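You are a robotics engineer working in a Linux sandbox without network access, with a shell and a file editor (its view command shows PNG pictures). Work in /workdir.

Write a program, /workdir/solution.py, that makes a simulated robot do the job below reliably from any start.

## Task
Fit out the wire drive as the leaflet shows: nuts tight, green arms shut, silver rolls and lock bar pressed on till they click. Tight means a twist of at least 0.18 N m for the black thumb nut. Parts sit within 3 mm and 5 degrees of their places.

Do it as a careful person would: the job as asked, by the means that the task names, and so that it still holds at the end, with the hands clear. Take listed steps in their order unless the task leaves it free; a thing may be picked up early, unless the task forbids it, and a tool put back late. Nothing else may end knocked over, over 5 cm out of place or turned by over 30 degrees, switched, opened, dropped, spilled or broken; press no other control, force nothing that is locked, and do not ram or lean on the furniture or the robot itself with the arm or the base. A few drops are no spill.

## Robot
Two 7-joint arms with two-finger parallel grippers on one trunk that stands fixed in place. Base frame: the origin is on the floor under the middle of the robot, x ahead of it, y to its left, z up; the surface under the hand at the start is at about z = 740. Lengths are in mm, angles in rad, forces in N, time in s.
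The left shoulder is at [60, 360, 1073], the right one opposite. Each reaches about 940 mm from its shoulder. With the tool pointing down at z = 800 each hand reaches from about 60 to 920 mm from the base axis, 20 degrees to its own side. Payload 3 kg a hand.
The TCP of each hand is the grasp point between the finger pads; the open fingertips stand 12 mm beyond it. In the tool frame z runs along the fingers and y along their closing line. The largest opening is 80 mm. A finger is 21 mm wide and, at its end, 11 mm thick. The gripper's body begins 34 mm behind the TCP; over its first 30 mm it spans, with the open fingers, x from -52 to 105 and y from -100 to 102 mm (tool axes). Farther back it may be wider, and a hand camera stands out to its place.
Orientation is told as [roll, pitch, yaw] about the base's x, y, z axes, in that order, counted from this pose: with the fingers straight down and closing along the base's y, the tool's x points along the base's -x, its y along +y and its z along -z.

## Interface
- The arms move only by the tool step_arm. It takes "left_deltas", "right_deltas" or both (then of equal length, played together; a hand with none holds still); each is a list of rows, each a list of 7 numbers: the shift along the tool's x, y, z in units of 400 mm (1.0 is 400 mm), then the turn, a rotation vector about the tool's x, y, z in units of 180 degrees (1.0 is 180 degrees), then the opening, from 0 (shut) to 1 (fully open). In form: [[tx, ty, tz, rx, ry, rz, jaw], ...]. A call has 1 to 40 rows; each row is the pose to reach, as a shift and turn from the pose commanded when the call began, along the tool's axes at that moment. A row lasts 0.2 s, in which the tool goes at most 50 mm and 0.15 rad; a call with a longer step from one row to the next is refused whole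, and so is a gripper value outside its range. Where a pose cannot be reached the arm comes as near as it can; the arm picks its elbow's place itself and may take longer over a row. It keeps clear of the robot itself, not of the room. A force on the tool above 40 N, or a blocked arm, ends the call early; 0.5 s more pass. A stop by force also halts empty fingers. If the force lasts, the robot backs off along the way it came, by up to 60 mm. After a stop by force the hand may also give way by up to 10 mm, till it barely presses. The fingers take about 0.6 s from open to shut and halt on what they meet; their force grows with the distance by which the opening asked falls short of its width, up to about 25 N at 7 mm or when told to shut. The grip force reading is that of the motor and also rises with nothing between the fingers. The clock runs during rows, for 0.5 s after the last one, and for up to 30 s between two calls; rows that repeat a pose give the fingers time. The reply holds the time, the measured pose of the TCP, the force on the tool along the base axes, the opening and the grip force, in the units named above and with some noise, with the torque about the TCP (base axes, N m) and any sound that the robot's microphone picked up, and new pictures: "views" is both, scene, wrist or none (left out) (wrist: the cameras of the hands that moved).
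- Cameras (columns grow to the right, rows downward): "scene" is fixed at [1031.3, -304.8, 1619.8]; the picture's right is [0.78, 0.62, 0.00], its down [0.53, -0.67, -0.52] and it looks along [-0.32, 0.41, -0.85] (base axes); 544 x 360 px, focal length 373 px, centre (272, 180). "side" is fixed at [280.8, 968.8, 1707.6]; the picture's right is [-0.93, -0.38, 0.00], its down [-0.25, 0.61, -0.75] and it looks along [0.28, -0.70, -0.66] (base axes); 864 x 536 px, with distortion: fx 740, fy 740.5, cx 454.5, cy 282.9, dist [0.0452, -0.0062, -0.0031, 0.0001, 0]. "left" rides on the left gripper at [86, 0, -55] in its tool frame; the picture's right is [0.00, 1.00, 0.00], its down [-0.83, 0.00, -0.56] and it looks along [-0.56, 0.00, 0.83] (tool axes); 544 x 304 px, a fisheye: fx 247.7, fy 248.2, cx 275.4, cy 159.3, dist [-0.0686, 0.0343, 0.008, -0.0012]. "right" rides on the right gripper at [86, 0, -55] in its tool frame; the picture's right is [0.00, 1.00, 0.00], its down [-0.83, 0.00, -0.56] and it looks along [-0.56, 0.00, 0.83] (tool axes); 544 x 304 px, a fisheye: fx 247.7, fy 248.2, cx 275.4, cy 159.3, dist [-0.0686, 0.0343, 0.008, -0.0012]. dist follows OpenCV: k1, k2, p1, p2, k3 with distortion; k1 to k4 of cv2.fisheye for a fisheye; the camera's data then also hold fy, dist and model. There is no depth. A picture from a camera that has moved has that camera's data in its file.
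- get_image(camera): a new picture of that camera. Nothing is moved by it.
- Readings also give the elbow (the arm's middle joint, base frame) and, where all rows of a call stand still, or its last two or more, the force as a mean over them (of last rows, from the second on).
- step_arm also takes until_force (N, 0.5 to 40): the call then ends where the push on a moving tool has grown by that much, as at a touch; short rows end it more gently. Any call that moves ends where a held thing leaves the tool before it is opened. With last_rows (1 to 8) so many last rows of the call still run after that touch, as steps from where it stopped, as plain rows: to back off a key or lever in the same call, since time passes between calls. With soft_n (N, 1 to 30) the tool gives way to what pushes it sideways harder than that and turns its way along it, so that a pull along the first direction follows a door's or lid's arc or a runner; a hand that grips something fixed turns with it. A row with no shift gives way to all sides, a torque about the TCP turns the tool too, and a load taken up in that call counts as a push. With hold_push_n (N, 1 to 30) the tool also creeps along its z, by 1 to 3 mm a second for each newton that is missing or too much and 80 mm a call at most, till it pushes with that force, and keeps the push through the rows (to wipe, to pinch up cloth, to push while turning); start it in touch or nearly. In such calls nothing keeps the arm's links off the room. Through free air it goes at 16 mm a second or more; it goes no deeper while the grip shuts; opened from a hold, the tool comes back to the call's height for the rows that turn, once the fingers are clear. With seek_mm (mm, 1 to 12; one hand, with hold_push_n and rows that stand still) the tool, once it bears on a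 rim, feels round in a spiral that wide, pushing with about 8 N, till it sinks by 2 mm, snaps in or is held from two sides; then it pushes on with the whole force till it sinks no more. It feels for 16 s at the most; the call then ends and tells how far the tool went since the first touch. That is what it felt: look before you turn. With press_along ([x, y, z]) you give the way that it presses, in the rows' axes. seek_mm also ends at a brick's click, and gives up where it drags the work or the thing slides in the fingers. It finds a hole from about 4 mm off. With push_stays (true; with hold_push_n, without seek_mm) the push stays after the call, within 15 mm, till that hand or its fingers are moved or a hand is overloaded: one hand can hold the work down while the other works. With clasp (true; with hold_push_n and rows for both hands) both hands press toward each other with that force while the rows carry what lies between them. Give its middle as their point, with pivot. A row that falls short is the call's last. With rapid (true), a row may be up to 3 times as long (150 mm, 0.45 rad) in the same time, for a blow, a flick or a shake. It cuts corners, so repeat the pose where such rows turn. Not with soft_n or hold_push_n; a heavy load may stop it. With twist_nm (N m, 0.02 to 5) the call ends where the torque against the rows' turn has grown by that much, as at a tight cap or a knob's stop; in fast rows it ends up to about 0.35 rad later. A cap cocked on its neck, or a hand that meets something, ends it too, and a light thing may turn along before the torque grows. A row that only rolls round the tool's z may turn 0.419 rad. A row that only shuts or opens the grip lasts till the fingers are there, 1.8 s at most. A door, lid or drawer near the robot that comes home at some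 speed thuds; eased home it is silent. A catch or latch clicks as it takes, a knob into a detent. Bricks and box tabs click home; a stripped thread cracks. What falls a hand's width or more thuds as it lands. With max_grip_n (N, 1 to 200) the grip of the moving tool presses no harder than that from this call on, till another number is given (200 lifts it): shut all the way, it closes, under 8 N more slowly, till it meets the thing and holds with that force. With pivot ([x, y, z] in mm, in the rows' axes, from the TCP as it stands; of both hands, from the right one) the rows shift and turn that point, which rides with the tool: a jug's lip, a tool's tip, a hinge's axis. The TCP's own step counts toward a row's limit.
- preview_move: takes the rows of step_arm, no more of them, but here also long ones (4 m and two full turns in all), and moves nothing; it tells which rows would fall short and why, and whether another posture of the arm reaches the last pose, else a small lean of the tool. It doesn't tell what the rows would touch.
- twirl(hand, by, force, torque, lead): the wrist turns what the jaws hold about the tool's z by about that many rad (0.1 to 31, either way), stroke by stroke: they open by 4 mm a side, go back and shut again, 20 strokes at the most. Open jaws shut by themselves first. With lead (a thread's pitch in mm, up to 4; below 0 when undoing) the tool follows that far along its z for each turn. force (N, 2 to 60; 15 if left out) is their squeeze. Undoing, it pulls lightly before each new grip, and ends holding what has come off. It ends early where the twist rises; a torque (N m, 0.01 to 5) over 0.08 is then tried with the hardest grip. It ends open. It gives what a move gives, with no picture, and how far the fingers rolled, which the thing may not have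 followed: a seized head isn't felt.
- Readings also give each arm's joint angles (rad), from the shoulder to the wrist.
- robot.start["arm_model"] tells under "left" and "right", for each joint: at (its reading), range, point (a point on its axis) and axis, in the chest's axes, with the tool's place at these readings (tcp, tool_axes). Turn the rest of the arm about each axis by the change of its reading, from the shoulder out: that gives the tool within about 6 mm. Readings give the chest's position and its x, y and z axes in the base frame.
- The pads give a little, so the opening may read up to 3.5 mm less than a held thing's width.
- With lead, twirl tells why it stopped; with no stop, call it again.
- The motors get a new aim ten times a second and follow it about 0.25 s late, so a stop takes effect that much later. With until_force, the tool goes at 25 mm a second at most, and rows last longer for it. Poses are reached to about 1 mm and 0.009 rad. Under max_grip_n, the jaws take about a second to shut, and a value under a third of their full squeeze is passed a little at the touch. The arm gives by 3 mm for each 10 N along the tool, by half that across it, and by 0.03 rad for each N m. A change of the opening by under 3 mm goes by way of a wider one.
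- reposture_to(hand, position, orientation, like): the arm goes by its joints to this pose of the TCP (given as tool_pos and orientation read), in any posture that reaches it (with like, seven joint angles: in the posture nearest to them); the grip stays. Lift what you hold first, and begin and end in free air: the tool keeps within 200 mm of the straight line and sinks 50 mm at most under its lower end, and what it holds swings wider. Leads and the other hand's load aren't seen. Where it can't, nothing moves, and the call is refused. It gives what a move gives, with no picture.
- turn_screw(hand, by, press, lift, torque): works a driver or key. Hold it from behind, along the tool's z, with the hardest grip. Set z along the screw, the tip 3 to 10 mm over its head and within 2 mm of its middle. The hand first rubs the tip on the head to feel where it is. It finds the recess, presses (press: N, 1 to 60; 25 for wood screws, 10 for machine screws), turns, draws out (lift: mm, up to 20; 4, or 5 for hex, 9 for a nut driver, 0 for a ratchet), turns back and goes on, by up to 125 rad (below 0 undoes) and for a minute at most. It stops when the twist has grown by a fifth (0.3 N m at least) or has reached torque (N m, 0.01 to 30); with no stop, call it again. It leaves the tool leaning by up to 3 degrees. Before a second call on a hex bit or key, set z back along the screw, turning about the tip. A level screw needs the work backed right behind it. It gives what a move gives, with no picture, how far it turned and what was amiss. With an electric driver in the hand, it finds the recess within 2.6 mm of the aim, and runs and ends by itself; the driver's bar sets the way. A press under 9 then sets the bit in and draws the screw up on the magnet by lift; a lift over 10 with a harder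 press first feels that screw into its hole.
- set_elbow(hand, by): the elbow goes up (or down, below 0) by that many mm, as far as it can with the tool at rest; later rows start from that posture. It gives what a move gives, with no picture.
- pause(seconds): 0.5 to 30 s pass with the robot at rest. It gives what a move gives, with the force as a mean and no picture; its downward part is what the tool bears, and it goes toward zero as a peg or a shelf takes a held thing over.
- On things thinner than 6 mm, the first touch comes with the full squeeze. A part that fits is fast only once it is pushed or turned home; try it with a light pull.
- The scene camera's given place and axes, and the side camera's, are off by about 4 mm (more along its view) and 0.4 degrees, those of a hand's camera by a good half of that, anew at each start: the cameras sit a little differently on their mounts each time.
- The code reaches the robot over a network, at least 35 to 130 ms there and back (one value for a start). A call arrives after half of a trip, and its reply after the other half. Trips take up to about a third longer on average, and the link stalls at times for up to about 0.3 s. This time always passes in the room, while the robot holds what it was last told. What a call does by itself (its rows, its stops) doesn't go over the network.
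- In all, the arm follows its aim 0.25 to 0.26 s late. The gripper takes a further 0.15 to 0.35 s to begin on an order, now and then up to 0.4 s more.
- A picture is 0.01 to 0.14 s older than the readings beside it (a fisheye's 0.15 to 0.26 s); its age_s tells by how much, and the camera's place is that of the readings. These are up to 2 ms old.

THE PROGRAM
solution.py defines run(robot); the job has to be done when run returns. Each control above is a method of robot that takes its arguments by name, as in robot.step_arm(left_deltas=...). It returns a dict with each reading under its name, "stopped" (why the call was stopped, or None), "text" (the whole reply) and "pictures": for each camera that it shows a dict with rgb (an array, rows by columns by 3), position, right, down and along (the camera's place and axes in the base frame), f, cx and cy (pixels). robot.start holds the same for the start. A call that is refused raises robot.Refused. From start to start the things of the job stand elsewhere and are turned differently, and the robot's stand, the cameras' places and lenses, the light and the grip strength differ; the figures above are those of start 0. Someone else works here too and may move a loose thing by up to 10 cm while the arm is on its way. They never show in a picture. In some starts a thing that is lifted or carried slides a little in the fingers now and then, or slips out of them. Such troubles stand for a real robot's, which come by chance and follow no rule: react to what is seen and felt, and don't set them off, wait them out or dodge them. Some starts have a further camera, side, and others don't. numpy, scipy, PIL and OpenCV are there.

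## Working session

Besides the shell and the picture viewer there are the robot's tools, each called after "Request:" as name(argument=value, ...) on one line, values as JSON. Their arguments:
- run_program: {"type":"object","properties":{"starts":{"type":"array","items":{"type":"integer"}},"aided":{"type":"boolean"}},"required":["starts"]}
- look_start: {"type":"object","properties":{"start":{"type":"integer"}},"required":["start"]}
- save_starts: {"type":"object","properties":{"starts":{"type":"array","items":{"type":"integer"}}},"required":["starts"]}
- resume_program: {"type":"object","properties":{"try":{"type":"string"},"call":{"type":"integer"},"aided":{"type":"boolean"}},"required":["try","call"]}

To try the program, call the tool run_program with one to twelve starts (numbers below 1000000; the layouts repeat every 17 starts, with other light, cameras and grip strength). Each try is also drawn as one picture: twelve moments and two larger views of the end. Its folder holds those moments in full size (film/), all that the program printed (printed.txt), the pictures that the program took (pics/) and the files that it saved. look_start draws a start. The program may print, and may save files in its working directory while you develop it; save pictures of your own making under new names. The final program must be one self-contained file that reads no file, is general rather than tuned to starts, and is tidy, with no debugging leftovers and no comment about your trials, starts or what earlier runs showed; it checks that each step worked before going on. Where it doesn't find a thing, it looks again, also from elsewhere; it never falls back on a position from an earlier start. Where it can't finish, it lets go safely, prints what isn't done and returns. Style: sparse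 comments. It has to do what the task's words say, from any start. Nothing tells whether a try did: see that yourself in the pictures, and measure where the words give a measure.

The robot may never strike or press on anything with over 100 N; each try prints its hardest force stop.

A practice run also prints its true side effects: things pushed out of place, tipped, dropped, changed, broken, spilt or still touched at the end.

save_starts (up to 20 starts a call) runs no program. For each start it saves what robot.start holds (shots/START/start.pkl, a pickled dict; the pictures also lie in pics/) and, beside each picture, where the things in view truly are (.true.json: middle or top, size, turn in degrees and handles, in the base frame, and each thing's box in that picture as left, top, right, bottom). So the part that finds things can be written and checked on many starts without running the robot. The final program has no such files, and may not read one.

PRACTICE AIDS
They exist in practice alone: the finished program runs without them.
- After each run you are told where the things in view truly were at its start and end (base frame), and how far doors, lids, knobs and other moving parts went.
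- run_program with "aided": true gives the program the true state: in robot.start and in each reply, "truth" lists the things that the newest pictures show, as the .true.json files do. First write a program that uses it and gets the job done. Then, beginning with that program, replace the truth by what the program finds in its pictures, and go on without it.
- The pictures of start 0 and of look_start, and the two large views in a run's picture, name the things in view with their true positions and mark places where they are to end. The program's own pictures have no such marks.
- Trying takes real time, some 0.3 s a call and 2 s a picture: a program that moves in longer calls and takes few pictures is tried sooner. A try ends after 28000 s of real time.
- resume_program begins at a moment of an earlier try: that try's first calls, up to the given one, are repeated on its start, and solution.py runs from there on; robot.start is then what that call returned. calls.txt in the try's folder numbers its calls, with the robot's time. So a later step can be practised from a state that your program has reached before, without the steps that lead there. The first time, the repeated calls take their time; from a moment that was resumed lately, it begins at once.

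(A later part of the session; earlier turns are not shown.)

```bash
cd /workdir; cat src/e_job.py
```

```text
# ---------------------------------------------------------------- planning grasps

LANDING_PITCHES = np.arange(-0.9, 1.2, 0.025)
LANDING_UPS = np.array([tool_frame(stance_at(0, 0, 0, 0, pitch))[2, :3] for pitch in LANDING_PITCHES])
LANDING_FLOORS = (LANDING_UPS @ np.vstack([finger_points(0), BODY_POINTS]).T).min(1)


@dataclass(eq=False)
class Grasp:
    hand: Hand
    stance: np.ndarray
    final: bool
    cost: float
    opening: float = 0.0

    def resembles(self, other):
        own, theirs = tool_frame(self.stance), tool_frame(other.stance)
        return length(own[:2, 3] - theirs[:2, 3]) < 8 and np.abs((own * theirs)[:3, 1:3].sum(0)).min() > 0.955


def squared(part, closing, width=None):
    """The part's pose once pads closing along this line have turned it square, and that turn."""
    local = closing @ part.pose[:3, :3]
    faces = np.eye(3) * np.copysign(1, local)
    if part.kind.round:
        faces[:2] = (local * [1, 1, 0] + 1e-9) / length(local[:2] + 1e-9)
    misfit = 0 if width is None else np.abs(np.subtract(part.kind.size, width)) / 4
    turn = turn_between(part.pose[:3, :3] @ faces[np.argmax(faces @ local - misfit)], closing)
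    return turned(part.pose, 0, turn), length(turn)


def landing(kind, held):
    """How a held part is best set down: what it then lacks of upright, the pitch and the TCP's height."""
    heights = -(LANDING_UPS @ apply(held, kind.corners).T).min(1)
    turns, tilts = kind.attitude(LANDING_UPS @ held[:3, :3])
    lacks = turns + 3.5 * tilts + 5 * np.maximum(1.3 - LANDING_FLOORS - heights, 0)
    best = np.argmin(lacks)
    return lacks[best], LANDING_PITCHES[best], heights[best]


def upright_options(part, leaning):
    """Yields stances with their awkwardness; a part can be fitted from a grasp of 0."""
    kind = part.kind
    if kind.round:
        turns = [(yaw, 0) for yaw in np.arange(-PI, PI, PI / 18)]
    else:
        skews = np.arange(-7, 8) * 0.12 if kind is BAR else np.arange(-5, 7) * PI / 12
        turns = [(heading(-part.pose[:3, 0]) + skew + PI * reverse,
                  min(1.5 * abs(skew), 0.1 + 1.5 * (PI / 2 - abs(skew))) + 0.01 * reverse)
                 for skew in skews for reverse in (0, 1)]
    shifts = (0, -24, 24) if kind is BAR else (0,)
    # A silver roll is held off centre, which keeps the fingers clear of the guides' holders.
    ahead = 3 if kind is SILVER else 0
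    leans = [(0, 0, 0)]
    if leaning:
        leans = itertools.product((-0.56, -0.46, -0.35, -0.2, -0.1, 0, 0.1, 0.2, 0.35, 0.5, 0.65, 0.8, 0.95, 1.1),
                                  np.arange(-3, 4) * 0.15, (0, 4))
    for (pitch, roll, lift), (yaw, skewed), shift in itertools.product(leans, turns, shifts):
        if abs(roll) < kind.size[2] / 70:
            centre = apply(part.pose, (shift, 0, 0)) + [0, 0, kind.grip_height + lift]
            awkward = abs(pitch) + 1.5 * abs(roll) + lift / 20 + abs(shift) / 80 + skewed
            for hand_yaw in yaw + 2 * PI * np.arange(-1, 2):
                yield stance_at(*centre + frame(yaw=hand_yaw)[:3, 0] * ahead, hand_yaw, pitch, roll), awkward


def free_options(part, bench, firm):
    """Yields stances for a part in any pose; leaning the other way to set it down rights it."""
    kind, rolls = part.kind, (0,) if firm else (-0.4, -0.2, 0, 0.2, 0.4)
    first = heading(max(part.pose[:3, :3].T[2 * kind.round:], key=lambda axis: length(axis[:2])))
    for yaw, roll in itertools.product(first + np.arange(0, 2 * PI, PI / 12), rolls):
        forward, closing, _ = frame(yaw=yaw)[:3, :3].T
        pose, skew = squared(part, closing)
        if skew > 0.6:
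            continue
        core = apply(pose, kind.core(closing @ pose[:3, :3], firm))
        end, width = np.ptp(core @ forward) / 2, np.ptp(apply(pose, kind.corners) @ closing)
        shifts = [0] + [side * shift for side in (1, -1) for shift in (max(end - 9, 5), end + 3)[:2 - kind.round]]
        for pitch, shift, lift in itertools.product(LANDING_PITCHES[::4], shifts, (-8, -2, 3, 6.5)):
            stance = stance_at(*(core.mean(0) + shift * forward)[:2], core[:, 2].max() + lift, yaw, pitch)
            lowest = (bench + 2.5 + 12 * np.cos(pitch) + 10.5 * abs(np.sin(pitch))
                      + (width / 2 + 16) * abs(np.sin(roll)))
            if stance[2] < lowest - 5:
                continue
            stance[2] = max(stance[2], lowest)
            held = inverse(tool_frame(stance)) @ pose
            x, _, z = apply(inverse(tool_frame(stance)), core).T
            padded = np.c_[x, z][(np.abs(x) < 9.5) & (z > -8) & (z < 11 - width / 2 * abs(np.sin(roll)))]
            hold = 3.5 * length(padded.std(0)) if len(padded) else 0
            if hold > 6 and apply(held, kind.corners)[:, 2].min() > -19:
                awkward = 1 + 2 * landing(kind, held)[0] + 1.5 * skew + 0.1 * abs(pitch) + abs(roll) + 5 / hold
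                for whole_turns in (-2, -1, 0):
                    yield stance + stance_at(0, 0, 0, 2 * PI * whole_turns, 0, roll), awkward


def fit_fingers(grasp, part, bench):
    """Sets the grasp's opening and keeps its tips off the bench; tells whether the pads get a hold."""
    body = apply(part.pose, part.kind.filling)
    sweep = apply(inverse(tool_frame(grasp.stance)), np.vstack([body - [0, 0, t] for t in (0, 6, 12, 18)]))
    between = sweep[(np.abs(sweep[:, 0]) < 14) & (sweep[:, 2] < 14)]
    grasp.opening = min(80.0, 2 * np.abs(between[:, 1]).max(initial=0) + 14)
    lowest = apply(tool_frame(grasp.stance), finger_points(grasp.opening))[:, 2].min()
    grasp.stance[2] += max(0, bench + 2.5 - lowest)
    tips = apply(tool_frame(grasp.stance), lattice((0,), np.array([-0.5, 0.5]) * part.kind.size[1], (12,)))
    return grasp.opening < 80 and (tips[:, 2].max() < body[:, 2].max() - 4.5 or not part.upright)


def shuts_freely(grasp, part, heights):
    """Whether the part is all that the fingers meet as they shut."""
    closing = tool_frame(grasp.stance)[:3, 1]
    width = np.ptp(apply(squared(part, closing)[0], part.kind.corners) @ closing)
    return all(grasp.hand.clearance(heights, grasp.stance, opening, wide=False) > 1
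               for opening in np.arange(width + 2, grasp.opening - 6, 12))


# ---------------------------------------------------------------- the job

class Job:
    def __init__(self, robot):
        self.robot = robot
        self.left, self.right = Hand(robot, 'left'), Hand(robot, 'right')
        self.scene = Scene(bench=740.0)
        self.failed_grasps = []

    # ---- looking

    def over_drive(self, x, y, z, yaw=0.0, pitch=0.0):
        drive = self.scene.drive
        return stance_at(*apply(drive, (x, y, z)), heading(drive[:3, 0]) + yaw, pitch)

    def parking(self, hand):
        return stance_at(430, hand.side * 520, self.scene.bench + 260)

    def park(self, hand):
        if length(hand.stance[:3] - self.parking(hand)[:3]) > 30:
            hand.travel(self.parking(hand), self.scene.heights())

    def go(self, hand, stance, **options):
        """Travels to the stance, with the other hand out of the way."""
        self.park(self.right if hand is self.left else self.left)
        return hand.travel(stance, self.scene.heights(), **options)

    def look_from(self, hand, stance):
        lacking = 10 - hand.clearance(self.scene.heights(), stance)
        self.go(hand, raised(stance, max(lacking, 0)), views='wrist')
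        return hand.view()

    def find_drive(self):
        scene, left = self.scene, self.left
        self.right.move(self.parking(self.right))
        for x, y in ((640, 80), (560, 330), (560, -120), (480, 80), (700, 330)):
            left.move(stance_at(x, y, scene.bench + 270), views='wrist')
            view = left.view()
            if scene.spot_drive(view) and scene.fit_drive([view], (6, 4, 2), place=True) > 0.5:
                break
            scene.drive = left.camera.bench_tint = None
        else:
            raise GiveUp('the drive was not found')
        scene.note(view)
        stances = [(-10, 0, 115, 1.2, 0), (-50, 0, 130, 0, -0.35), (-80, 0, 110, 0, 0.35),
                   (-20, 30, 105, -PI / 2, 0), (-40, 10, 120, -2.7, -0.2)]
        views = [view] + [self.look_from(left, self.over_drive(*stance)) for stance in stances]
        if scene.fit_drive(views, (8, 5, 3, 2, 2), place=True, mount=True) < 0.6:
            raise GiveUp('the drive could not be measured')
        scene.loose, scene.paper_edge = [], scene.paper_edge[:0]
        for view in views:
            scene.note(view)

    def lookouts(self):
        places = [(-130, 250), (10, 250), (-130, -200), (0, -200), (0, -370), (-130, -370),
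                  (-230, 30), (-130, 420), (10, 420)]
        stances = [self.over_drive(x, y, 160) for x, y in places]
        stances += [self.over_drive(x, side * 260, 150, -side * PI / 2) for side in (1, -1) for x in (-120, 20)]
        stances += [self.over_drive(20, 60, 130, yaw) for yaw in (-1.2, 1.2)]
        stances += [self.over_drive(-130, y, 140, -2.8) for y in (0, 250)]
        return [(self.left if stance[1] > 0 else self.right, stance) for stance in stances]

    def lookouts_over(self, spot, height=150):
        hand = self.left if spot[1] > -40 else self.right
        return [(hand, hand.drawn_in(stance_at(*spot[:2], self.scene.bench + height, hand.side * yaw), 770))
                for yaw in (0, -1.1, -2.2, -3.3, 1.2)]

    def search(self, lookouts, found):
        """Looks from one place after another until found() holds."""
        for hand, stance in lookouts:
            if not found() and hand.reaches(stance):
                self.scene.note(self.look_from(hand, stance))

    def survey(self):
        scene, lookouts = self.scene, self.lookouts
        self.find_drive()
        self.search(lookouts()[:2], lambda: False)
        view = self.look_from(self.right, self.over_drive(-70, -40, 130, 0.6))
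        scene.fit_drive([view], (10, 6, 3, 2), mount=True)
        self.search(lookouts()[2:4], lambda: False)
        self.search(lookouts()[4:], lambda: all(scene.missing(kind) <= 0 for kind in KINDS))

    def examine(self, kind, spot, expected=None):
        """Looks at a spot from all round; returns the part that lies there, in whatever pose."""
        scene = self.scene
        height = map_value(scene.heights(without=expected)[2], spot) - scene.bench + 55 + 0.6 * max(kind.size)
        views = []
        for hand, stance in self.lookouts_over(spot, height):
            if hand.reaches(stance):
                hand.jaw = 80
                views.append(self.look_from(hand, stance))
        scene.loose = [part for part in scene.loose if part is not expected]
        part = fit_stray(scene, views, kind, spot) if len(views) > 1 else None
        if part and part.score > 0.36 and map_value(grow(scene.extent(), 2), part.centre):
            part.orient_like(expected.pose if expected else scene.drive @ frame(yaw=PI / 2))
            scene.loose = best_apart([part] + scene.loose)
            return part
        return None

    def hunt(self, kind, lookouts):
        """Examines whatever has the kind's colour and isn't accounted for; keeps the best match."""
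        scene, tried, found = self.scene, [], []

        def convinced():
            return any(part.score > 0.55 for part in found)

        for hand, stance in lookouts:
            if hand.reaches(stance) and not convinced():
                for spot in Evidence(scene, self.look_from(hand, stance), kind).spots(scene):
                    if all(length(spot - old) > 30 for old in tried) and not convinced():
                        tried.append(spot)
                        found += filter(None, [self.examine(kind, spot)])
        found.sort(key=lambda part: -part.score)
        scene.loose = [part for part in scene.loose if part not in found[1:]]
        return bool(found)

    def find_fallen(self, fall):
        for hand in (self.left, self.right):
            hand.rise(max(self.scene.bench + 160 - hand.stance[2], 0), step=10)
            hand.jaw = 80
        near = [lookout for spot in fall.way for lookout in self.lookouts_over(spot, 160)[:2]]
        self.hunt(fall.kind, near + self.lookouts())

    # ---- fetching

    def plan_grasp(self, part, heights, freedom):
        """The best grasp; freedom 0 allows only one to fit the part from, 1 to 3 ever more awkward ones."""
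        options = []
        for stance, awkward in (upright_options(part, leaning=freedom == 1) if freedom < 2
                                else free_options(part, self.scene.bench, firm=freedom == 2)):
            for hand in (self.left, self.right):
                final = hand is self.left and awkward == 0
                if -3.8 < hand.side * stance[3] < 2.7 and (final or freedom):
                    cost = awkward + (0 if final else 1) + 0.03 * abs(stance[3] + hand.side * 0.8)
                    options.append(Grasp(hand, stance.copy(), final, cost))
        best = None
        for grasp in sorted(options, key=lambda grasp: grasp.cost):
            if best and grasp.cost >= best.cost:
                break
            if not (grasp.hand.reaches(grasp.stance) and not any(map(grasp.resembles, self.failed_grasps))
                    and fit_fingers(grasp, part, self.scene.bench) and shuts_freely(grasp, part, heights)):
                continue
            for spare, wide, extra in ((0, True, 0), (0, False, 0.2), (6, False, 0.5)):
                if grasp.hand.clearance(heights, grasp.stance, grasp.opening - spare, wide) > 1:
                    grasp.opening -= spare
                    grasp.cost += extra
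                    best = grasp if not best or grasp.cost < best.cost else best
                    break
        return best

    def grasp_for(self, part):
        heights = self.scene.heights(without=part)
        grasps = (self.plan_grasp(part, heights, freedom) for freedom in range(0 if part.upright else 2, 4))
        return next(filter(None, grasps), None)

    def confirm(self, part, grasp):
        """Looks at the part from close by; returns it anew if it lies where it was last seen."""
        scene = self.scene
        if part.tumbled:
            return self.examine(part.kind, part.centre, expected=part)
        grasp.hand.jaw = grasp.opening
        hover = raised(grasp.stance, 20)
        hover[:3] -= 45 * tool_frame(hover)[:3, 2]
        around = self.lookouts_over(part.centre)
        for hand, stance in [(grasp.hand, hover)] + around:
            for new in scene.note(self.look_from(hand, stance)):
                if new.overlaps(part) or part.overlaps(new):
                    new.orient_like(part.pose)
                    scene.loose = [old for old in scene.loose if not old.overlaps(new)] + [new]
                    return new if new.kind is part.kind and length(new.centre - part.centre) < 3.5 else None
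            if part not in scene.loose:
                break
        scene.loose = [old for old in scene.loose if old is not part]
        self.search(around, lambda: scene.missing(part.kind) <= 0)
        return None

    def fetch(self, kind):
        """Ends with a part of this kind held squarely in the upright left hand."""
        def plans():
            return [(part, planned(part)) for part in self.scene.loose if part.kind is kind and planned(part)]

        for _ in range(20):
            planned = cache(self.grasp_for)
            self.search(self.lookouts(), plans)
            if not plans():
                if self.hunt(kind, self.lookouts()):
                    continue
                raise GiveUp(f'no {kind.name} was found within reach')
            part = self.confirm(*min(plans(), key=lambda plan: (not plan[0].tumbled, plan[1].cost - plan[0].score)))
            grasp = part and self.grasp_for(part)
            if grasp and self.pick(part, grasp):
                if grasp.final:
                    return
                self.set_down(grasp.hand)
        raise GiveUp(f'the {kind.name} could not be picked up')

    def pick(self, part, grasp):
        hand, kind = grasp.hand, part.kind
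        hand.jaw = grasp.opening
        top = apply(part.pose, kind.corners)[:, 2].max()
        self.scene.loose.remove(part)
        held = (self.go(hand, raised(grasp.stance, max(20, top + 20 - grasp.stance[2])))
                and hand.move(grasp.stance, step=4, until_force=6))
        if held:
            hand.set_jaw(0, views='wrist')
            held = any(-4 < hand.opening - width < 2 for width in (kind.size[1:2] if grasp.final else kind.size))
        if held:
            pose = inverse(hand.tool) @ squared(part, hand.tool[:3, 1], hand.opening + 1)[0]
            pose[1, 3] = 0
            hand.load, hand.lifted_at = Part(kind, pose, tumbled=part.tumbled), part.centre
            if part.tumbled:
                hand.rise(15, until_force=12)
                held = not hand.stopped
        if not held:
            print(f'The grasp of a {kind.name} failed')
            hand.load = None
            self.failed_grasps.append(grasp)
            if part.score > 0.48:
                self.scene.loose.append(Part(kind, part.pose, part.score, tumbled=True))
            hand.set_jaw(grasp.opening)
            hand.rise(45, until_force=12)
        return held

    def landings(self, hand, heights, tipped):
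        """Yields stances that set the load down on bare bench, the most promising first."""
        scene, load = self.scene, hand.load
        bare = ndimage.binary_closing(scene.free, iterations=3) & (heights[0] < scene.bench + 1)
        room = ndimage.distance_transform_edt(bare) * CELL
        spots = MAP_POINTS[::6, ::6][room[::6, ::6] > 30]
        beyond = np.maximum(length(spots - self.left.shoulder[:2]) - (650 if tipped else 765), 0)
        costs = (length(spots - hand.stance[:2]) / (1 + 4 * tipped) + 4 * beyond
                 - np.minimum(map_value(room, spots), 70 + 50 * tipped))
        _, pitch, height = landing(load.kind, load.pose)
        for spot in spots[np.argsort(costs)][:400]:
            for turn in sorted(np.arange(-8, 9) * 0.4, key=abs):
                stance = stance_at(*spot, scene.bench + height, hand.stance[3] + turn, pitch)
                if (-3.8 < hand.side * stance[3] < 2.7 and hand.reaches(stance)
                        and map_value(room, apply(tool_frame(stance) @ load.pose, load.kind.corners)).min() > 18
                        and hand.clearance(heights, stance, hand.opening + 10) > 0):
                    yield stance

    def free_spot(self, hand):
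        """A landing from which the part is best picked up again, or else one nearer the left hand."""
        kind, heights = hand.load.kind, self.scene.heights()
        tipped = landing(kind, hand.load.pose)[0] >= 1
        options = []
        for stance in itertools.islice(self.landings(hand, heights, tipped), 10 if tipped else 600):
            placed = Part(kind, laid_down(kind, tool_frame(stance) @ hand.load.pose, self.scene.bench))
            grasp = self.plan_grasp(placed, heights, 2 * tipped)
            if grasp and grasp.final:
                return stance
            options.append((grasp.cost if grasp else length(stance[:3] - self.left.shoulder), stance))
        if not options:
            raise GiveUp(f'there is no room to set the {kind.name} down')
        return min(options, key=lambda option: option[0])[1]

    def set_down(self, hand):
        load = hand.load
        for _ in range(3):
            stance = self.free_spot(hand)
            self.go(hand, raised(stance, 14))
            if 'blocked' not in hand.stopped:
                hand.move(raised(stance, -5), step=2, until_force=3)
            if 'blocked' not in hand.stopped:
                break
            self.scene.free &= length(MAP_POINTS - stance[:2]) > 60
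        pose = laid_down(load.kind, hand.tool @ load.pose, self.scene.bench)
        self.release(hand, 10)
        self.scene.loose.append(Part(load.kind, pose, 0.7, load.tumbled))

    def release(self, hand, gap):
        hand.load = None
        hand.set_jaw(hand.opening + gap)
        hand.rise(40, views='wrist')

    # ---- fitting

    def seating_stance(self, seat):
        """The stance that brings the load to its place; a nut's, to the start of its thread."""
        stance = self.over_drive(*seat.place, seat.hand_yaw)
        stance[:3] -= tool_frame(stance)[:3, :3] @ self.left.load.centre
        return raised(stance, 6 * (seat.kind is NUT))

    def check_load(self):
        """Allows for a slide of the load in the fingers; tells whether it is still held squarely."""
        load = self.left.load
        slide = find_slide(self.left.view(), load, self.scene.bodies())
        if slide is not None and abs(slide) > 1.5:
            load.pose = frame(z=slide) @ load.pose
        return slide is not None

    def insert(self, seat):
        """Brings the load home; tells whether it got there."""
        hand = self.left

        def short():
            return hand.tool[2, 3] > home[2] + 4.5

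        hover = raised(self.seating_stance(seat), seat.lead_in + 14)
        self.go(hand, hover, views='wrist')
        silent = 0
        for _ in range(2):
            if not self.check_load():
                break
            home, hand.sounds = self.seating_stance(seat), ''
            hand.move(raised(home, -2), step=2.5, until_force=4)
            if short():
                hand.press(5, rows=8)
            if short():
                hand.press(max(8, seat.push), seek_mm=4)
            hand.press(seat.push)
            if 'snap' in hand.sounds if seat.clicks else not short():
                return True
            silent += hand.tool[2, 3] < home[2] + 2
            hand.rise(hover[2] - hand.stance[2], until_force=10)
            hand.move(hover, step=4, until_force=10, views='wrist')
        if silent == 2 and seat.kind is BAR:
            # A bar that goes all the way on without a click is upside down.
            hand.load.pose = hand.load.pose @ frame(roll=PI)
        hand.load.tumbled = True
        return False

    def tighten(self, seat):
        """Spins the nut down, then turns it with the hardest grip; tells whether it holds the twist."""
        hand, hand.load = self.left, None
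        start = raised(self.over_drive(*seat.place, 1.0), NUT.grip_height + 1)
        twists = []
        for _ in range(10):
            hand.read(self.robot.twirl(hand=hand.name, by=31, force=15, torque=0.15, lead=1.0))
            hand.aim, hand.jaw = hand.tool, min(80.0, hand.opening)
            if not hand.stopped:
                hand.move(stance_at(*hand.stance[:4]))
            elif hand.move(start, until_force=10):
                twists.append(self.turn_hard())
                if max(twists) >= (2 * TIGHT if len(twists) < 3 else TIGHT):
                    print(f'The {seat.label} is tight: {max(twists):.2f} N m')
                    return True
        return False

    def turn_hard(self, limit=0.45):
        """Turns on until the pads slip; returns the greatest twist felt."""
        hand, twist = self.left, 0.0
        hand.set_jaw(0)
        hand.stay(3)
        for _ in range(5):
            hand.play([hand.stance + stance_at(0, 0, 0, -0.05 * k) for k in range(1, 11)], twist_nm=limit)
            if 'torque grew' in hand.stopped:
                return limit
            twist = max(twist, hand.torque[2])
        return twist

    def sits(self, seat):
        """Checks by sight that a part just let go is at its place; if not, notes where it is."""
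        scene, home = self.scene, self.scene.seat_pose(seat)
        pose, share = align_part([self.left.view()], seat.kind, home, (1, 1, 3, 0, 0, 0), scene.bodies(), (4, 2.5, 2))
        if share < 0.6 or length(pose[:3, 3] - home[:3, 3]) > 2.5:
            part = self.examine(seat.kind, home[:3, 3])
            if not (part and part.upright and length(part.centre - home[:3, 3]) < 3):
                return False
            scene.loose.remove(part)
        scene.fitted[seat] = Part(seat.kind, home)
        if all(other in scene.fitted for other in SEATS if other.kind is seat.kind):
            scene.loose = [part for part in scene.loose if part.kind is not seat.kind]
        return True

    def fit(self, seat):
        for _ in range(12):
            try:
                if seat.clicks:
                    self.shut_arms()
                self.fetch(seat.kind)
                if not self.insert(seat):
                    print(f'The {seat.label} needs a new grip')
                    self.set_down(self.left)
                    continue
                fast = seat.kind is not NUT or self.tighten(seat)
                self.release(self.left, 8)
                if self.sits(seat):
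                    if fast:
                        return
                    del self.scene.fitted[seat]
                    break
            except Dropped as fall:
                print(f'The {seat.label} slipped out of the fingers')
                self.find_fallen(fall)
        raise GiveUp(f'the {seat.label} would not go on')

    def pusher(self, side, angle, gap=0.0):
        """The stance at which the shut fingertips stand behind an arm's roll pin, or else its handle."""
        bare = SILVER_SEATS[side < 0] not in self.scene.fitted
        post, radius, height = (ROLL_PIN * [1, side], 4, 23) if bare else (HANDLE * [1, side], 8, 30)
        back = heading(side * np.array([-post[1], post[0]]))
        pose = self.scene.drive @ arm_frame(side, angle) @ frame(*post, height, back) @ frame(radius + 10.5 + gap)
        stances = [stance_at(*pose[:3, 3], heading(pose[:3, 0]), pitch) for pitch in np.arange(0, -0.3, -0.02)]
        return next((stance for stance in stances if self.left.reaches(stance, 4)), stances[-1])

    def push_arm(self, side):
        hand, angle = self.left, self.scene.arm_angles[side]
        start = self.pusher(side, angle, gap=5)
        hand.jaw = 0
        self.go(hand, raised(start, 24))
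        if hand.move(start, step=4, until_force=6):
            angles = np.r_[np.arange(angle + 0.04, 0.08, -0.05), np.arange(0.08, -0.09, -0.015)]
            hand.play([self.pusher(side, at) for at in angles], until_force=6)
            hand.move(hand.stance - stance_at(*4 * hand.tool[:3, 0]), step=3)
        hand.rise(40)

    def shut_arms(self):
        """Looks at the arms and pushes them until both are shut."""
        for _ in range(8):
            self.left.jaw = 80
            self.scene.measure_arms(self.look_from(self.left, self.over_drive(-10, 0, 110, -PI / 2)))
            if not self.scene.open_arms():
                return
            self.push_arm(self.scene.open_arms()[0])
        raise GiveUp('an arm would not shut')

    def do(self):
        self.survey()
        for seat in SEATS:
            self.fit(seat)
        print('The wire drive is fitted out')

    def stand_down(self):
        """Puts down whatever is held and takes the hands clear."""
        for hand in (self.left, self.right):
            if hand.load:
                with suppress(Dropped):
                    self.set_down(hand)
        for hand in (self.left, self.right):
            hand.jaw = 80
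            if self.scene.drive is not None:
                self.park(hand)


def run(robot):
    job = Job(robot)
    try:
        job.do()
    except (GiveUp, robot.Refused) as reason:
        undone = [seat.label for seat in SEATS if seat not in job.scene.fitted]
        undone += ['arms shut'] * bool(job.scene.open_arms())
        print(f'Not done: {", ".join(undone)}; {reason}')
    with suppress(GiveUp, robot.Refused):
        job.stand_down()
```

```bash
cd /workdir; cat src/a_shapes.py src/c_scene.py
```

```text
"""Fits out the wire drive: gold rolls, thumb nuts, guides, arms, silver rolls, lock bar.

Lengths are in mm and angles in rad. Poses are 4x4 matrices in the base frame; a tool
pose is also written as a stance, (x, y, z, yaw, pitch, roll).
"""
import itertools
from contextlib import suppress
from dataclasses import dataclass
from functools import cache, cached_property

import cv2
import numpy as np
from scipy import ndimage
from scipy.optimize import least_squares
from scipy.spatial.transform import Rotation

PI = np.pi
TIGHT = 0.18
TOOL_DOWN = np.diag([-1.0, 1.0, -1.0, 1.0])


class GiveUp(Exception):
    pass


class Dropped(Exception):
    def __init__(self, kind, start, end):
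        super().__init__(kind.name)
        self.kind, self.way = kind, np.linspace(start, end, 1 + int(length(end - start) / 70))


# ---------------------------------------------------------------- geometry

def frame(x=0.0, y=0.0, z=0.0, yaw=0.0, pitch=0.0, roll=0.0):
    cy, sy, cp, sp = np.cos(yaw), np.sin(yaw), np.cos(pitch), np.sin(pitch)
    cr, sr = np.cos(roll), np.sin(roll)
    return np.array([[cy * cp, cy * sp * sr - sy * cr, cy * sp * cr + sy * sr, x],
                     [sy * cp, sy * sp * sr + cy * cr, sy * sp * cr - cy * sr, y],
                     [-sp, cp * sr, cp * cr, z],
                     [0, 0, 0, 1.0]])


def nudge(shift, rotation):
    pose = frame(*shift)
    pose[:3, :3] = Rotation.from_rotvec(rotation).as_matrix()
    return pose


def turned(pose, shift, rotation=(0, 0, 0)):
    """The pose shifted, and turned about its own origin, along the outer axes."""
    result = nudge((0, 0, 0), rotation) @ pose
    result[:3, 3] = pose[:3, 3] + shift
    return result


def turn_between(start, end):
    return Rotation.align_vectors([end], [start])[0].as_rotvec()


def stance_at(x, y, z, yaw=0.0, pitch=0.0, roll=0.0):
    return np.array([x, y, z, yaw, pitch, roll], float)


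def raised(stance, height):
    return stance + stance_at(0, 0, height)


def tool_frame(stance):
    return frame(*stance) @ TOOL_DOWN


def inverse(pose):
    return np.linalg.inv(pose)


def apply(pose, points):
    return np.asarray(points, float) @ pose[:3, :3].T + pose[:3, 3]


def rotation_vector(pose):
    return Rotation.from_matrix(pose[:3, :3]).as_rotvec()


def heading(vector):
    return np.arctan2(vector[1], vector[0])


def wrap(angle, period=2 * PI):
    return (angle + period / 2) % period - period / 2


def length(vectors):
    return np.linalg.norm(vectors, axis=-1)


def lattice(*axes):
    return np.array(list(itertools.product(*axes)), float)


class Prism:
    """An upright convex solid; edges names those that show: top, bottom, sides."""

    def __init__(self, outline, low, high, edges, solid):
        self.outline, self.low, self.high = outline, low, high
        self.edges, self.solid = edges, solid
        count = len(outline)
        self.corners = np.c_[np.tile(outline, (2, 1)), np.repeat([low, high], count)]
        self.sides = np.roll(outline, -1, 0) - outline
        walls = np.c_[self.sides[:, 1], -self.sides[:, 0], np.zeros(count)]
        walls /= length(walls)[:, None]
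        self.normals = np.vstack([walls, [0, 0, 1], [0, 0, -1]])
        self.offsets = np.r_[(walls[:, :2] * outline).sum(1), high, -low]

    def depths(self, points):
        return (self.offsets - points @ self.normals.T).min(1)

    def hides(self, points, eye):
        outside = points @ self.normals.T - self.offsets + 0.25
        rate = (eye - points) @ self.normals.T
        crossing = -outside / np.where(rate == 0, 1e-9, rate)
        return np.where(rate < 0, crossing, 0).max(1) < np.where(rate >= 0, crossing, 1).min(1)

    def edge_points(self, eye, spacing):
        """Rows of (point, direction) along the edges that can be seen from the eye."""
        facing = self.normals @ eye > self.offsets
        walls, lines = facing[:-2], []
        for i, (corner, side) in enumerate(zip(self.outline, self.sides)):
            if 't' in self.edges and (walls[i] or facing[-2]):
                lines.append((*corner, self.high, *side, 0))
            if 'b' in self.edges and (walls[i] or facing[-1]):
                lines.append((*corner, self.low, *side, 0))
            if 's' in self.edges and walls[i] != walls[i - 1]:
                lines.append((*corner, self.low, 0, 0, self.high - self.low))
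        rows = []
        for line in np.array(lines):
            size = length(line[3:])
            count = max(1, int(size / spacing))
            rows += [(*(line[:3] + line[3:] * (k + 0.5) / count), *line[3:] / size)
                     for k in range(count)]
        return np.array(rows).reshape(-1, 6)


def disc(x, y, radius, low, high, edges='', solid=True):
    count = 36 if radius > 10 else 18
    angles = np.arange(count) * 2 * PI / count
    outline = np.c_[x + radius * np.cos(angles), y + radius * np.sin(angles)]
    return Prism(outline, low, high, edges, solid)


def block(x, y, long, wide, low, high, edges='', solid=True, yaw=0.0):
    corners = np.array([[1, -1, 0], [1, 1, 0], [-1, 1, 0], [-1, -1, 0]]) * [long / 2, wide / 2, 0]
    return Prism(apply(frame(x, y, 0, yaw), corners)[:, :2], low, high, edges, solid)


def link(end, wide, low, high, edges):
    return block(end[0] / 2, end[1] / 2, length(end), wide, low, high, edges, yaw=heading(end))


# ---------------------------------------------------------------- the kit

@dataclass(eq=False)
class Kind:
    name: str
    colour: str
    size: tuple
    shapes: list
    grip_height: float
    round: bool = False
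    faces_alike: bool = False

    @cached_property
    def corners(self):
        return np.vstack([shape.corners for shape in self.shapes if shape.solid])

    @cached_property
    def filling(self):
        """Points all through the part."""
        points = lattice(*(np.linspace(-size / 2, size / 2, int(size / 4) + 2) for size in self.size))
        return points[length(points[:, :2]) < self.size[0] / 2 + 1] if self.round else points

    def core(self, closing, firm):
        """Points that pads closing along this line can bear on, as seen along it."""
        if self.round and abs(closing[2]) < 0.7:
            low = self.shapes[0].low if firm else -self.size[2] / 2
            return lattice((0,), (0,), np.linspace(low, self.size[2] / 2, 9))
        return self.filling * (0.8 if self.round else 1)

    @property
    def coats(self):
        """The colour of each solid."""
        return [self.colour, 'gold', 'gold'] if self is NUT else [self.colour]

    def attitude(self, up):
        """From the upward direction in the part's axes: quarter turns short of upright, and tilt."""
        x, y, z = np.moveaxis(np.abs(up), -1, 0)
        side = np.hypot(x, y) if self.round else np.maximum(x, y)
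        turns = np.where(z > side, 2 * (up[..., 2] < 0), 1 + ((y > x) & (self is BAR)))
        return turns, np.arccos(np.clip(np.maximum(z, side), 0, 1))


def roll(name, colour, bore):
    shapes = [disc(0, 0, 19.7, -6, 6, 'tb'), disc(0, 0, bore, 5.9, 6, 't', solid=False)]
    return Kind(name, colour, (40, 40, 12), shapes, 8.5, round=True, faces_alike=True)


def guide(colour, shade):
    return Kind(colour + ' guide', shade, (24, 12, 34), [block(0, 0, 24, 12, -17, 17, 'tbs')], 12)


GOLD = roll('gold roll', 'gold', 8.8)
SILVER = roll('silver roll', 'pale', 5.4)
NUT = Kind('thumb nut', 'dark', (28, 28, 24),
           [disc(0, 0, 13.8, -1.3, 12, 'tbs'), disc(0, 0, 11.3, -12, -9.5, 'b'),
            disc(0, 0, 8, -9.5, -1.3)], 8.5, round=True)
GUIDES = BLUE, YELLOW, WHITE = guide('blue', 'blue'), guide('yellow', 'yellow'), guide('white', 'pale')
BAR = Kind('lock bar', 'red', (78, 22, 16), [block(0, 0, 78, 22, -8, 8, 'tbs')], 7, faces_alike=True)
KINDS = (GOLD, NUT, BLUE, YELLOW, WHITE, SILVER, BAR)

# The drive's frame lies on top of its plate, midway between the arms' pivots; x points
# from the gears to the handles and y to the side marked IN.
PLATE_HEIGHT = 40
PIVOT_Y = 92
ARM_OPEN = PI / 4
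ROLL_PIN = np.array([-24.6, -55.9])
HANDLE = np.array([18.6, -67.8])


def drive_shapes():
    shapes = [block(-12.9, 0, 184.2, 228.8, -10, 0, 't'),
              block(-12.9, 0, 170, 215, -PLATE_HEIGHT, -10),
              block(-32, 0, 82, 280, -PLATE_HEIGHT, -35),
              disc(18.8, 0, 7.9, 0, 23.9, 'tsb'), disc(18.8, 0, 4.2, 23.9, 37.5, 'ts')]
    for y in (-88.3, 88.3):
        shapes.append(block(-95, y, 12.5, 34.5, 0, 0.1, 't', solid=False))
    for y in (-36, 36):
        shapes += [disc(-65.5, y, 19.6, 0, 6.3, 't'), disc(-65.5, y, 7.6, 6.3, 17.8, 'tsb'),
                   disc(-65.5, y, 2.9, 17.8, 32, 'ts')]
    for y in (-78, 0, 78):
        shapes += [block(-45.1, y, 18.7, 30.7, 0, 9.2, 't'),
                   block(-45.1, y, 14, 25.9, 9.1, 9.2, 't', solid=False)]
    return shapes


def arm_shapes(side):
    pin, handle = ROLL_PIN * [1, side], HANDLE * [1, side]
    return [disc(0, 0, 12, 0, 5.9, 't'), disc(*pin, 15, 0, 5.9, 't'),
            link(pin, 16, 0, 5.9, 't'), link(handle, 13.8, 0, 5.9, 't'),
            disc(*handle, 7.8, 0, 23.6, 'ts'), disc(*handle, 4.3, 23.6, 35.6, 'ts'),
            disc(*pin, 3.9, 5.9, 19, 'ts'), disc(0, 0, 6, 5.9, 10)]


def arm_frame(side, angle):
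    return frame(0, side * PIVOT_Y, 0, side * angle)


DRIVE = drive_shapes()
ARMS = {1: arm_shapes(1), -1: arm_shapes(-1)}


@dataclass(eq=False)
class Seat:
    label: str
    kind: Kind
    place: tuple
    lead_in: float
    push: float
    clicks: bool = False
    hand_yaw: float = -PI / 2


# In the leaflet's order; lead_in is the height above its place at which a part meets it.
GOLD_SEATS = [Seat('left gold roll', GOLD, (-65.5, 36, 12.2), 26, 6),
              Seat('right gold roll', GOLD, (-65.5, -36, 12.2), 26, 6)]
NUT_SEATS = [Seat('left thumb nut', NUT, (-65.5, 36, 30.2), 14, 4),
             Seat('right thumb nut', NUT, (-65.5, -36, 30.2), 14, 4)]
GUIDE_SEATS = [Seat('blue guide', BLUE, (-45.1, 78, 17), 9.2, 6),
               Seat('white guide', WHITE, (-45.1, -78, 17), 9.2, 6),
               Seat('yellow guide', YELLOW, (-45.1, 0, 17), 9.2, 6)]
SILVER_SEATS = [Seat('left silver roll', SILVER, (-24.6, 36.1, 12), 13, 12, True, 0),
                Seat('right silver roll', SILVER, (-24.6, -36.1, 12), 13, 12, True, 0)]
BAR_SEAT = Seat('lock bar', BAR, (18.7, 0, 32), 13.5, 12, clicks=True)
SEATS = GOLD_SEATS + NUT_SEATS + GUIDE_SEATS + SILVER_SEATS + [BAR_SEAT]


@dataclass(eq=False)
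class Part:
    kind: Kind
    pose: np.ndarray
    score: float = 1.0
    tumbled: bool = False

    @property
    def upright(self):
        turns, tilt = self.kind.attitude(self.pose[2, :3])
        return turns == 0 and tilt < 0.06

    @property
    def centre(self):
        return self.pose[:3, 3]

    @property
    def body(self):
        return self.kind.shapes, self.pose

    def orient_like(self, pose):
        """Of the poses that look the same, takes the one nearest to this."""
        rolls = (0, PI) if self.kind.faces_alike else (0,)
        self.pose = max((self.pose @ frame(yaw=yaw, roll=roll) for yaw in (0, PI) for roll in rolls),
                        key=lambda own: (own * pose)[:3, :3].sum(0) @ (1, 0, 3))

    def overlaps(self, other):
        own, theirs = apply(self.pose, self.kind.filling), apply(other.pose, other.kind.corners)
        level = (own[:, 2] > theirs[:, 2].min() + 3) & (own[:, 2] < theirs[:, 2].max() - 3)
        return (length(own[level, :2] - other.centre[:2]) < 0.4 * other.kind.size[1]).any()


# ---------------------------------------------------------------- the bench and what is on it

CELL = 2.5
MAP_ORIGIN = np.array([250.0, -750.0])
MAP_SHAPE = (400, 640)
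MAP_POINTS = np.indices(MAP_SHAPE).transpose(1, 2, 0) * CELL + MAP_ORIGIN


def map_level(z):
    return np.dstack([MAP_POINTS, np.full(MAP_SHAPE, float(z))])


def map_value(grid, points):
    cells = np.round((points[..., :2] - MAP_ORIGIN) / CELL).astype(int)
    return grid[np.clip(cells[..., 0], 0, MAP_SHAPE[0] - 1), np.clip(cells[..., 1], 0, MAP_SHAPE[1] - 1)]


def draw_outline(grid, points, origin, value=1, cell=CELL):
    cells = np.round((points[:, 1::-1] - origin[::-1]) / cell * 16).astype(np.int32)
    cv2.fillConvexPoly(grid, cv2.convexHull(cells), float(value), shift=4)


def resting_poses(kind):
    """The ways in which a part can lie, each with its lowest point at z = 0."""
    yaws = [0.0] if kind.round else np.arange(0, PI, PI / 12)
    return [frame(0, 0, kind.size[2] / 2, yaw) for yaw in yaws]


def match_outline(view, votes, known, kind, rests, pixels):
    """Slides a part, as seen from straight above, over a blob; returns the best match.

    Walls take on the bench's colour, so the top face counts most.
    """
    top = apply(rests[0], kind.corners)[:, 2].max()
    spots = view.on_level(pixels, top)[:, :2]
    middle = spots.mean(0)
    slant = (view.eye[:2] - middle) / (view.eye[2] - top)
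    half = int(max(kind.size) * 0.55 + max(kind.size) * min(length(slant), 2.5) + 8)
    low, high = spots.min(0) - half, spots.max(0) + half + 1
    points = np.dstack(np.meshgrid(*map(np.arange, low, high), top, indexing='ij'))
    votes, known = view.sample(votes * known, points), view.sample(known.astype(np.float32), points)
    best = Part(kind, rests[0], 0)
    for rest in rests:
        corners = apply(rest, kind.corners)
        depth = top - corners[:, 2:]
        flat = corners[:, :2] + (view.eye[:2] - middle - corners[:, :2]) * depth / (view.eye[2] - top + depth)
        face, whole = np.zeros((2, 2 * half + 1, 2 * half + 1), np.uint8)
        draw_outline(face, flat[depth[:, 0] < 5], np.full(2, -half), cell=1)
        draw_outline(whole, flat, np.full(2, -half), cell=1)
        inside, ring = face + 0.15 * (whole - face), grow(whole, 4) - grow(whole, 1)
        hits, seen, spill, seen_ring = (
            cv2.matchTemplate(image, np.float32(stencil / stencil.sum()), cv2.TM_CCORR)
            for stencil in (inside, ring) for image in (votes, known))
        score = hits / np.maximum(seen, 0.5) - 1.5 * spill / (seen_ring + 0.1) - 0.2 * (1 - seen)
        cell = np.unravel_index(score.argmax(), score.shape)
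        if score[cell] > best.score:
            best = Part(kind, frame(*(low + half + cell)) @ rest, float(score[cell]))
    return best


def refine_on_bench(view, part, others):
    pose, share = align_part([view], part.kind, part.pose, (3, 3, 0, 0, 0, 0.3), others, (4, 2.5, 2))
    return Part(part.kind, pose, (part.score + share) / 2)


def best_apart(parts):
    """Of parts that claim the same place, keeps the best match."""
    kept = []
    for part in sorted(parts, key=lambda part: -part.score - part.tumbled):
        if not any(part.overlaps(other) for other in kept):
            kept.append(part)
    return kept


class Scene:
    def __init__(self, bench):
        self.bench = bench
        self.drive = None
        self.arm_angles = {1: ARM_OPEN, -1: ARM_OPEN}
        self.leaflet = []
        self.loose = []
        self.fitted = {}
        self.free = np.zeros(MAP_SHAPE, bool)
        self.paper_edge = np.zeros((0, 2))

    def seat_pose(self, seat):
        return self.drive @ frame(*seat.place, PI / 2)

    def drive_bodies(self, drive=None, angles=None):
        drive = self.drive if drive is None else drive
        angles = angles or self.arm_angles
        return [(DRIVE, drive)] + [(ARMS[side], drive @ arm_frame(side, angles[side])) for side in ARMS]

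    def parts(self):
        return self.loose + list(self.fitted.values())

    def bodies(self, without=None):
        return self.drive_bodies() + self.leaflet + [part.body for part in self.parts() if part is not without]

    def intrusion(self, points):
        """How deep each point lies in the bench or anything known."""
        depths = [shape.depths(apply(inverse(pose), points))
                  for shapes, pose in self.bodies() for shape in shapes if shape.solid]
        return np.max([self.bench - points[:, 2], *depths], 0)

    def extent(self):
        """A map of the bench's whole top."""
        labels, _ = ndimage.label(ndimage.binary_opening(self.free, iterations=2))
        sizes = np.bincount(labels.ravel())
        grid = np.zeros(MAP_SHAPE, np.uint8)
        draw_outline(grid, MAP_POINTS[self.free & (labels > 0) & (sizes[labels] > 0.2 * sizes[1:].max())], MAP_ORIGIN)
        return grid > 0

    def open_arms(self):
        return [side for side, angle in self.arm_angles.items() if abs(angle) > 0.025]

    def missing(self, kind):
        return (sum(seat.kind is kind and seat not in self.fitted for seat in SEATS)
                - sum(part.kind is kind for part in self.loose))

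    def heights(self, without=None):
        """Height maps with the obstacles widened by 2.5, 5 and 10 mm."""
        grid = np.full(MAP_SHAPE, self.bench, np.float32)
        solids = [apply(pose, shape.corners) for shapes, pose in self.bodies(without) for shape in shapes]
        for corners in sorted(solids, key=lambda corners: corners[:, 2].max()):
            draw_outline(grid, corners, MAP_ORIGIN, corners[:, 2].max())
        return [grow(grid, cells) for cells in (1, 2, 4)]

    def spot_drive(self, view):
        """Finds the two open green arms in a view from above."""
        z = self.bench + PLATE_HEIGHT
        green = view.sample(view.colours()['green'], map_level(z + 5)).astype(np.float32)
        best = 0.5
        for yaw in np.arange(-PI, PI, PI / 45):
            stencil = np.zeros((101, 101), np.float32)
            for shapes, pose in self.drive_bodies(frame(yaw=yaw))[1:]:
                for shape in shapes:
                    draw_outline(stencil, apply(pose, shape.corners), np.full(2, -50 * CELL), 1)
            _, score, _, (col, row) = cv2.minMaxLoc(
                cv2.matchTemplate(green + np.float32(0.01), stencil, cv2.TM_CCORR_NORMED))
            if score > best:
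                best, self.drive = score, frame(*MAP_POINTS[row + 50, col + 50], z, yaw)
        return self.drive is not None

    def fit_drive(self, views, reaches, place=False, mount=False):
        """Fits the arms' angles and, if asked, the drive's place and the camera's mount."""
        camera = views[0].camera
        drive, angles, old_mount = self.drive, self.arm_angles, camera.mount
        slack = np.r_[0.2, 0.2, np.array([20, 20, 10, 0.1])[:4 * place],
                      np.array([3, 3, 3, 0.006, 0.006, 0.006])[:6 * mount]]

        def model(x):
            self.arm_angles = {1: angles[1] + x[0], -1: angles[-1] + x[1]}
            if place:
                self.drive = drive @ frame(*x[2:6])
                self.bench = self.drive[2, 3] - PLATE_HEIGHT
            if mount:
                camera.mount = old_mount @ nudge(x[-6:-3], x[-3:])
            return self.drive_bodies()

        return align(views, model, slack, reaches, [part.body for part in self.parts()])[1]

    def measure_arms(self, view):
        green_or_hidden = view.colours()['green'] | (view.cover([part.body for part in self.loose]) > 0)
        spine = np.vstack([np.linspace((0, 0), end, 12) for end in (ROLL_PIN, HANDLE)])

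        def cover(side, angle):
            points = np.c_[spine * [1, side], np.full(len(spine), 5.9)]
            return view.sample(green_or_hidden, apply(self.drive @ arm_frame(side, angle), points)).sum()

        angles = np.arange(-0.1, 1.1, 0.02)
        for side in ARMS:
            counts = np.array([cover(side, angle) for angle in angles])
            self.arm_angles[side] = np.median(angles[counts >= counts.max() - 2])
        self.fit_drive([view], (8, 5, 3, 2))

    def note_leaflet(self, view, masks, off_drive):
        """Fits the leaflet's foot to the line along which paper meets the bench."""
        labels, count = ndimage.label(masks['pale'] & off_drive)
        depth = np.maximum(-(view.camera.rays @ view.pose[2, :3]), 0.2)
        areas = ndimage.sum(((view.eye[2] - self.bench) / view.camera.focal[0]) ** 2 / depth ** 3,
                            labels, np.arange(count + 1))
        paper = (areas > 6000)[labels] & (labels > 0)
        rows, cols = np.nonzero(paper & (grow(masks['bench'], 1) > 0))
        points = view.on_level(np.c_[cols, rows], self.bench)[:, :2]
        near = length(points - self.drive[:2, 3]) < 500
        self.paper_edge = np.unique(np.vstack([self.paper_edge, np.round(points[near] / 3) * 3]), axis=0)
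        best, foot = 25, None
        for yaw in np.arange(-0.8, 0.8, 0.01):
            back = self.paper_edge @ [np.cos(yaw), np.sin(yaw)]
            counts = np.convolve(np.bincount(np.clip(back / 2, 0, None).astype(int), minlength=3), [1, 1, 1], 'same')
            if counts.max() > best:
                best, foot = counts.max(), frame(yaw=yaw) @ frame(2 * counts.argmax() + 1, 0, self.bench)
        if foot is None:
            return
        local = apply(inverse(foot), np.c_[self.paper_edge, np.full(len(self.paper_edge), self.bench)])
        middle = np.median(local[np.abs(local[:, 0]) < 4, 1])
        spans = np.arange(0, 420, CELL)
        ends = []
        for side in (-1, 1):
            probe = apply(foot, np.c_[spans * 0 + 14, middle + side * spans, spans * 0])
            bare = np.r_[map_value(self.free, probe), True].argmax()
            ends.append(middle + side * bare * CELL)
        if ends[1] - ends[0] < 100:
            return
        steps = [block(96 + 0.05 * z, np.mean(ends), 193 - 0.7 * z, ends[1] - ends[0], z, z + 12)
                 for z in range(0, 265, 12)]
        self.leaflet = [(steps, foot)]

    def note_free(self, view, bench):
        plain = cv2.erode(np.uint8(bench), np.ones((3, 3)))
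        in_range = length(map_level(self.bench) - view.eye) < 3 * (view.eye[2] - self.bench)
        self.free |= (view.sample(plain, map_level(self.bench)) > 0) & in_range

    def note(self, view):
        """Updates the free bench, the leaflet and the loose parts from one view."""
        masks = view.colours()
        drive = self.drive_bodies() + [part.body for part in self.fitted.values()]
        off_drive = grow(view.cover(drive), 3) == 0
        self.note_free(view, masks['bench'] & off_drive)
        if view.eye[2] > self.bench + 180:
            self.note_leaflet(view, masks, off_drive)
        known = view.clear & off_drive & (grow(view.cover(self.leaflet), 2) == 0)
        found = self.find_parts(view, masks, known)
        kept = []
        for old in self.loose:
            top = apply(old.pose, old.kind.filling)
            top = top[top[:, 2] > top[:, 2].max() - 1]
            if not (self.shows(view, old, known) and view.sample(masks['bench'], top).mean() > 0.6):
                kept.append(old)
        self.loose = best_apart(found + kept)
        return found

    def in_range(self, view, point, stretch=1.0):
        return length(point - view.eye) < stretch * min(430, 2.2 * (view.eye[2] - self.bench))

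    def find_parts(self, view, masks, known):
        matches = []
        for kind in KINDS:
            mask = cv2.morphologyEx(np.uint8(masks[kind.colour] & known), cv2.MORPH_OPEN, np.ones((3, 3)))
            votes = ndimage.binary_fill_holes(mask)
            labels, count = ndimage.label(votes)
            for blob in (labels == k + 1 for k in range(count)):
                matches += self.match_blob(view, np.float32(votes), known, kind, blob, masks['bench'])
        refined = [refine_on_bench(view, part, self.drive_bodies()) for part in matches
                   if not any(other.score > part.score + 0.1 and other.overlaps(part) for other in matches)]
        return [part for part in best_apart(refined) if part.score > 0.68 and self.shows(view, part, known)]

    def match_blob(self, view, votes, known, kind, blob, bench):
        """Matches for a blob of one colour, which may be made of up to three parts."""
        for _ in range(3):
            pixels = np.argwhere(blob)[:, ::-1]
            if len(pixels) < 25:
                return
            spot = view.on_level(pixels.mean(0), self.bench)
            area = len(pixels) * (length(spot - view.eye) / view.camera.focal[0]) ** 2
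            if not (0.3 * kind.size[0] * kind.size[1] < area < 5000 and self.in_range(view, spot, 1.15)
                    and bench[(grow(blob, 4) > 0) & ~blob].mean() > 0.2):
                return
            rests = [frame(z=self.bench) @ rest for rest in resting_poses(kind)]
            part = match_outline(view, votes, known, kind, rests, pixels)
            if part.score < 0.55:
                return
            yield part
            blob = blob & (grow(view.cover([part.body]), 2) == 0)

    def shows(self, view, part, known):
        """Whether enough of the part is in the picture to tell what and where it is."""
        points = apply(part.pose, part.kind.corners * 1.15)
        return (view.sample(view.camera.in_lens, points).all() and self.in_range(view, part.centre)
                and view.sample(known, apply(part.pose, part.kind.filling)).mean() > 0.85)
```

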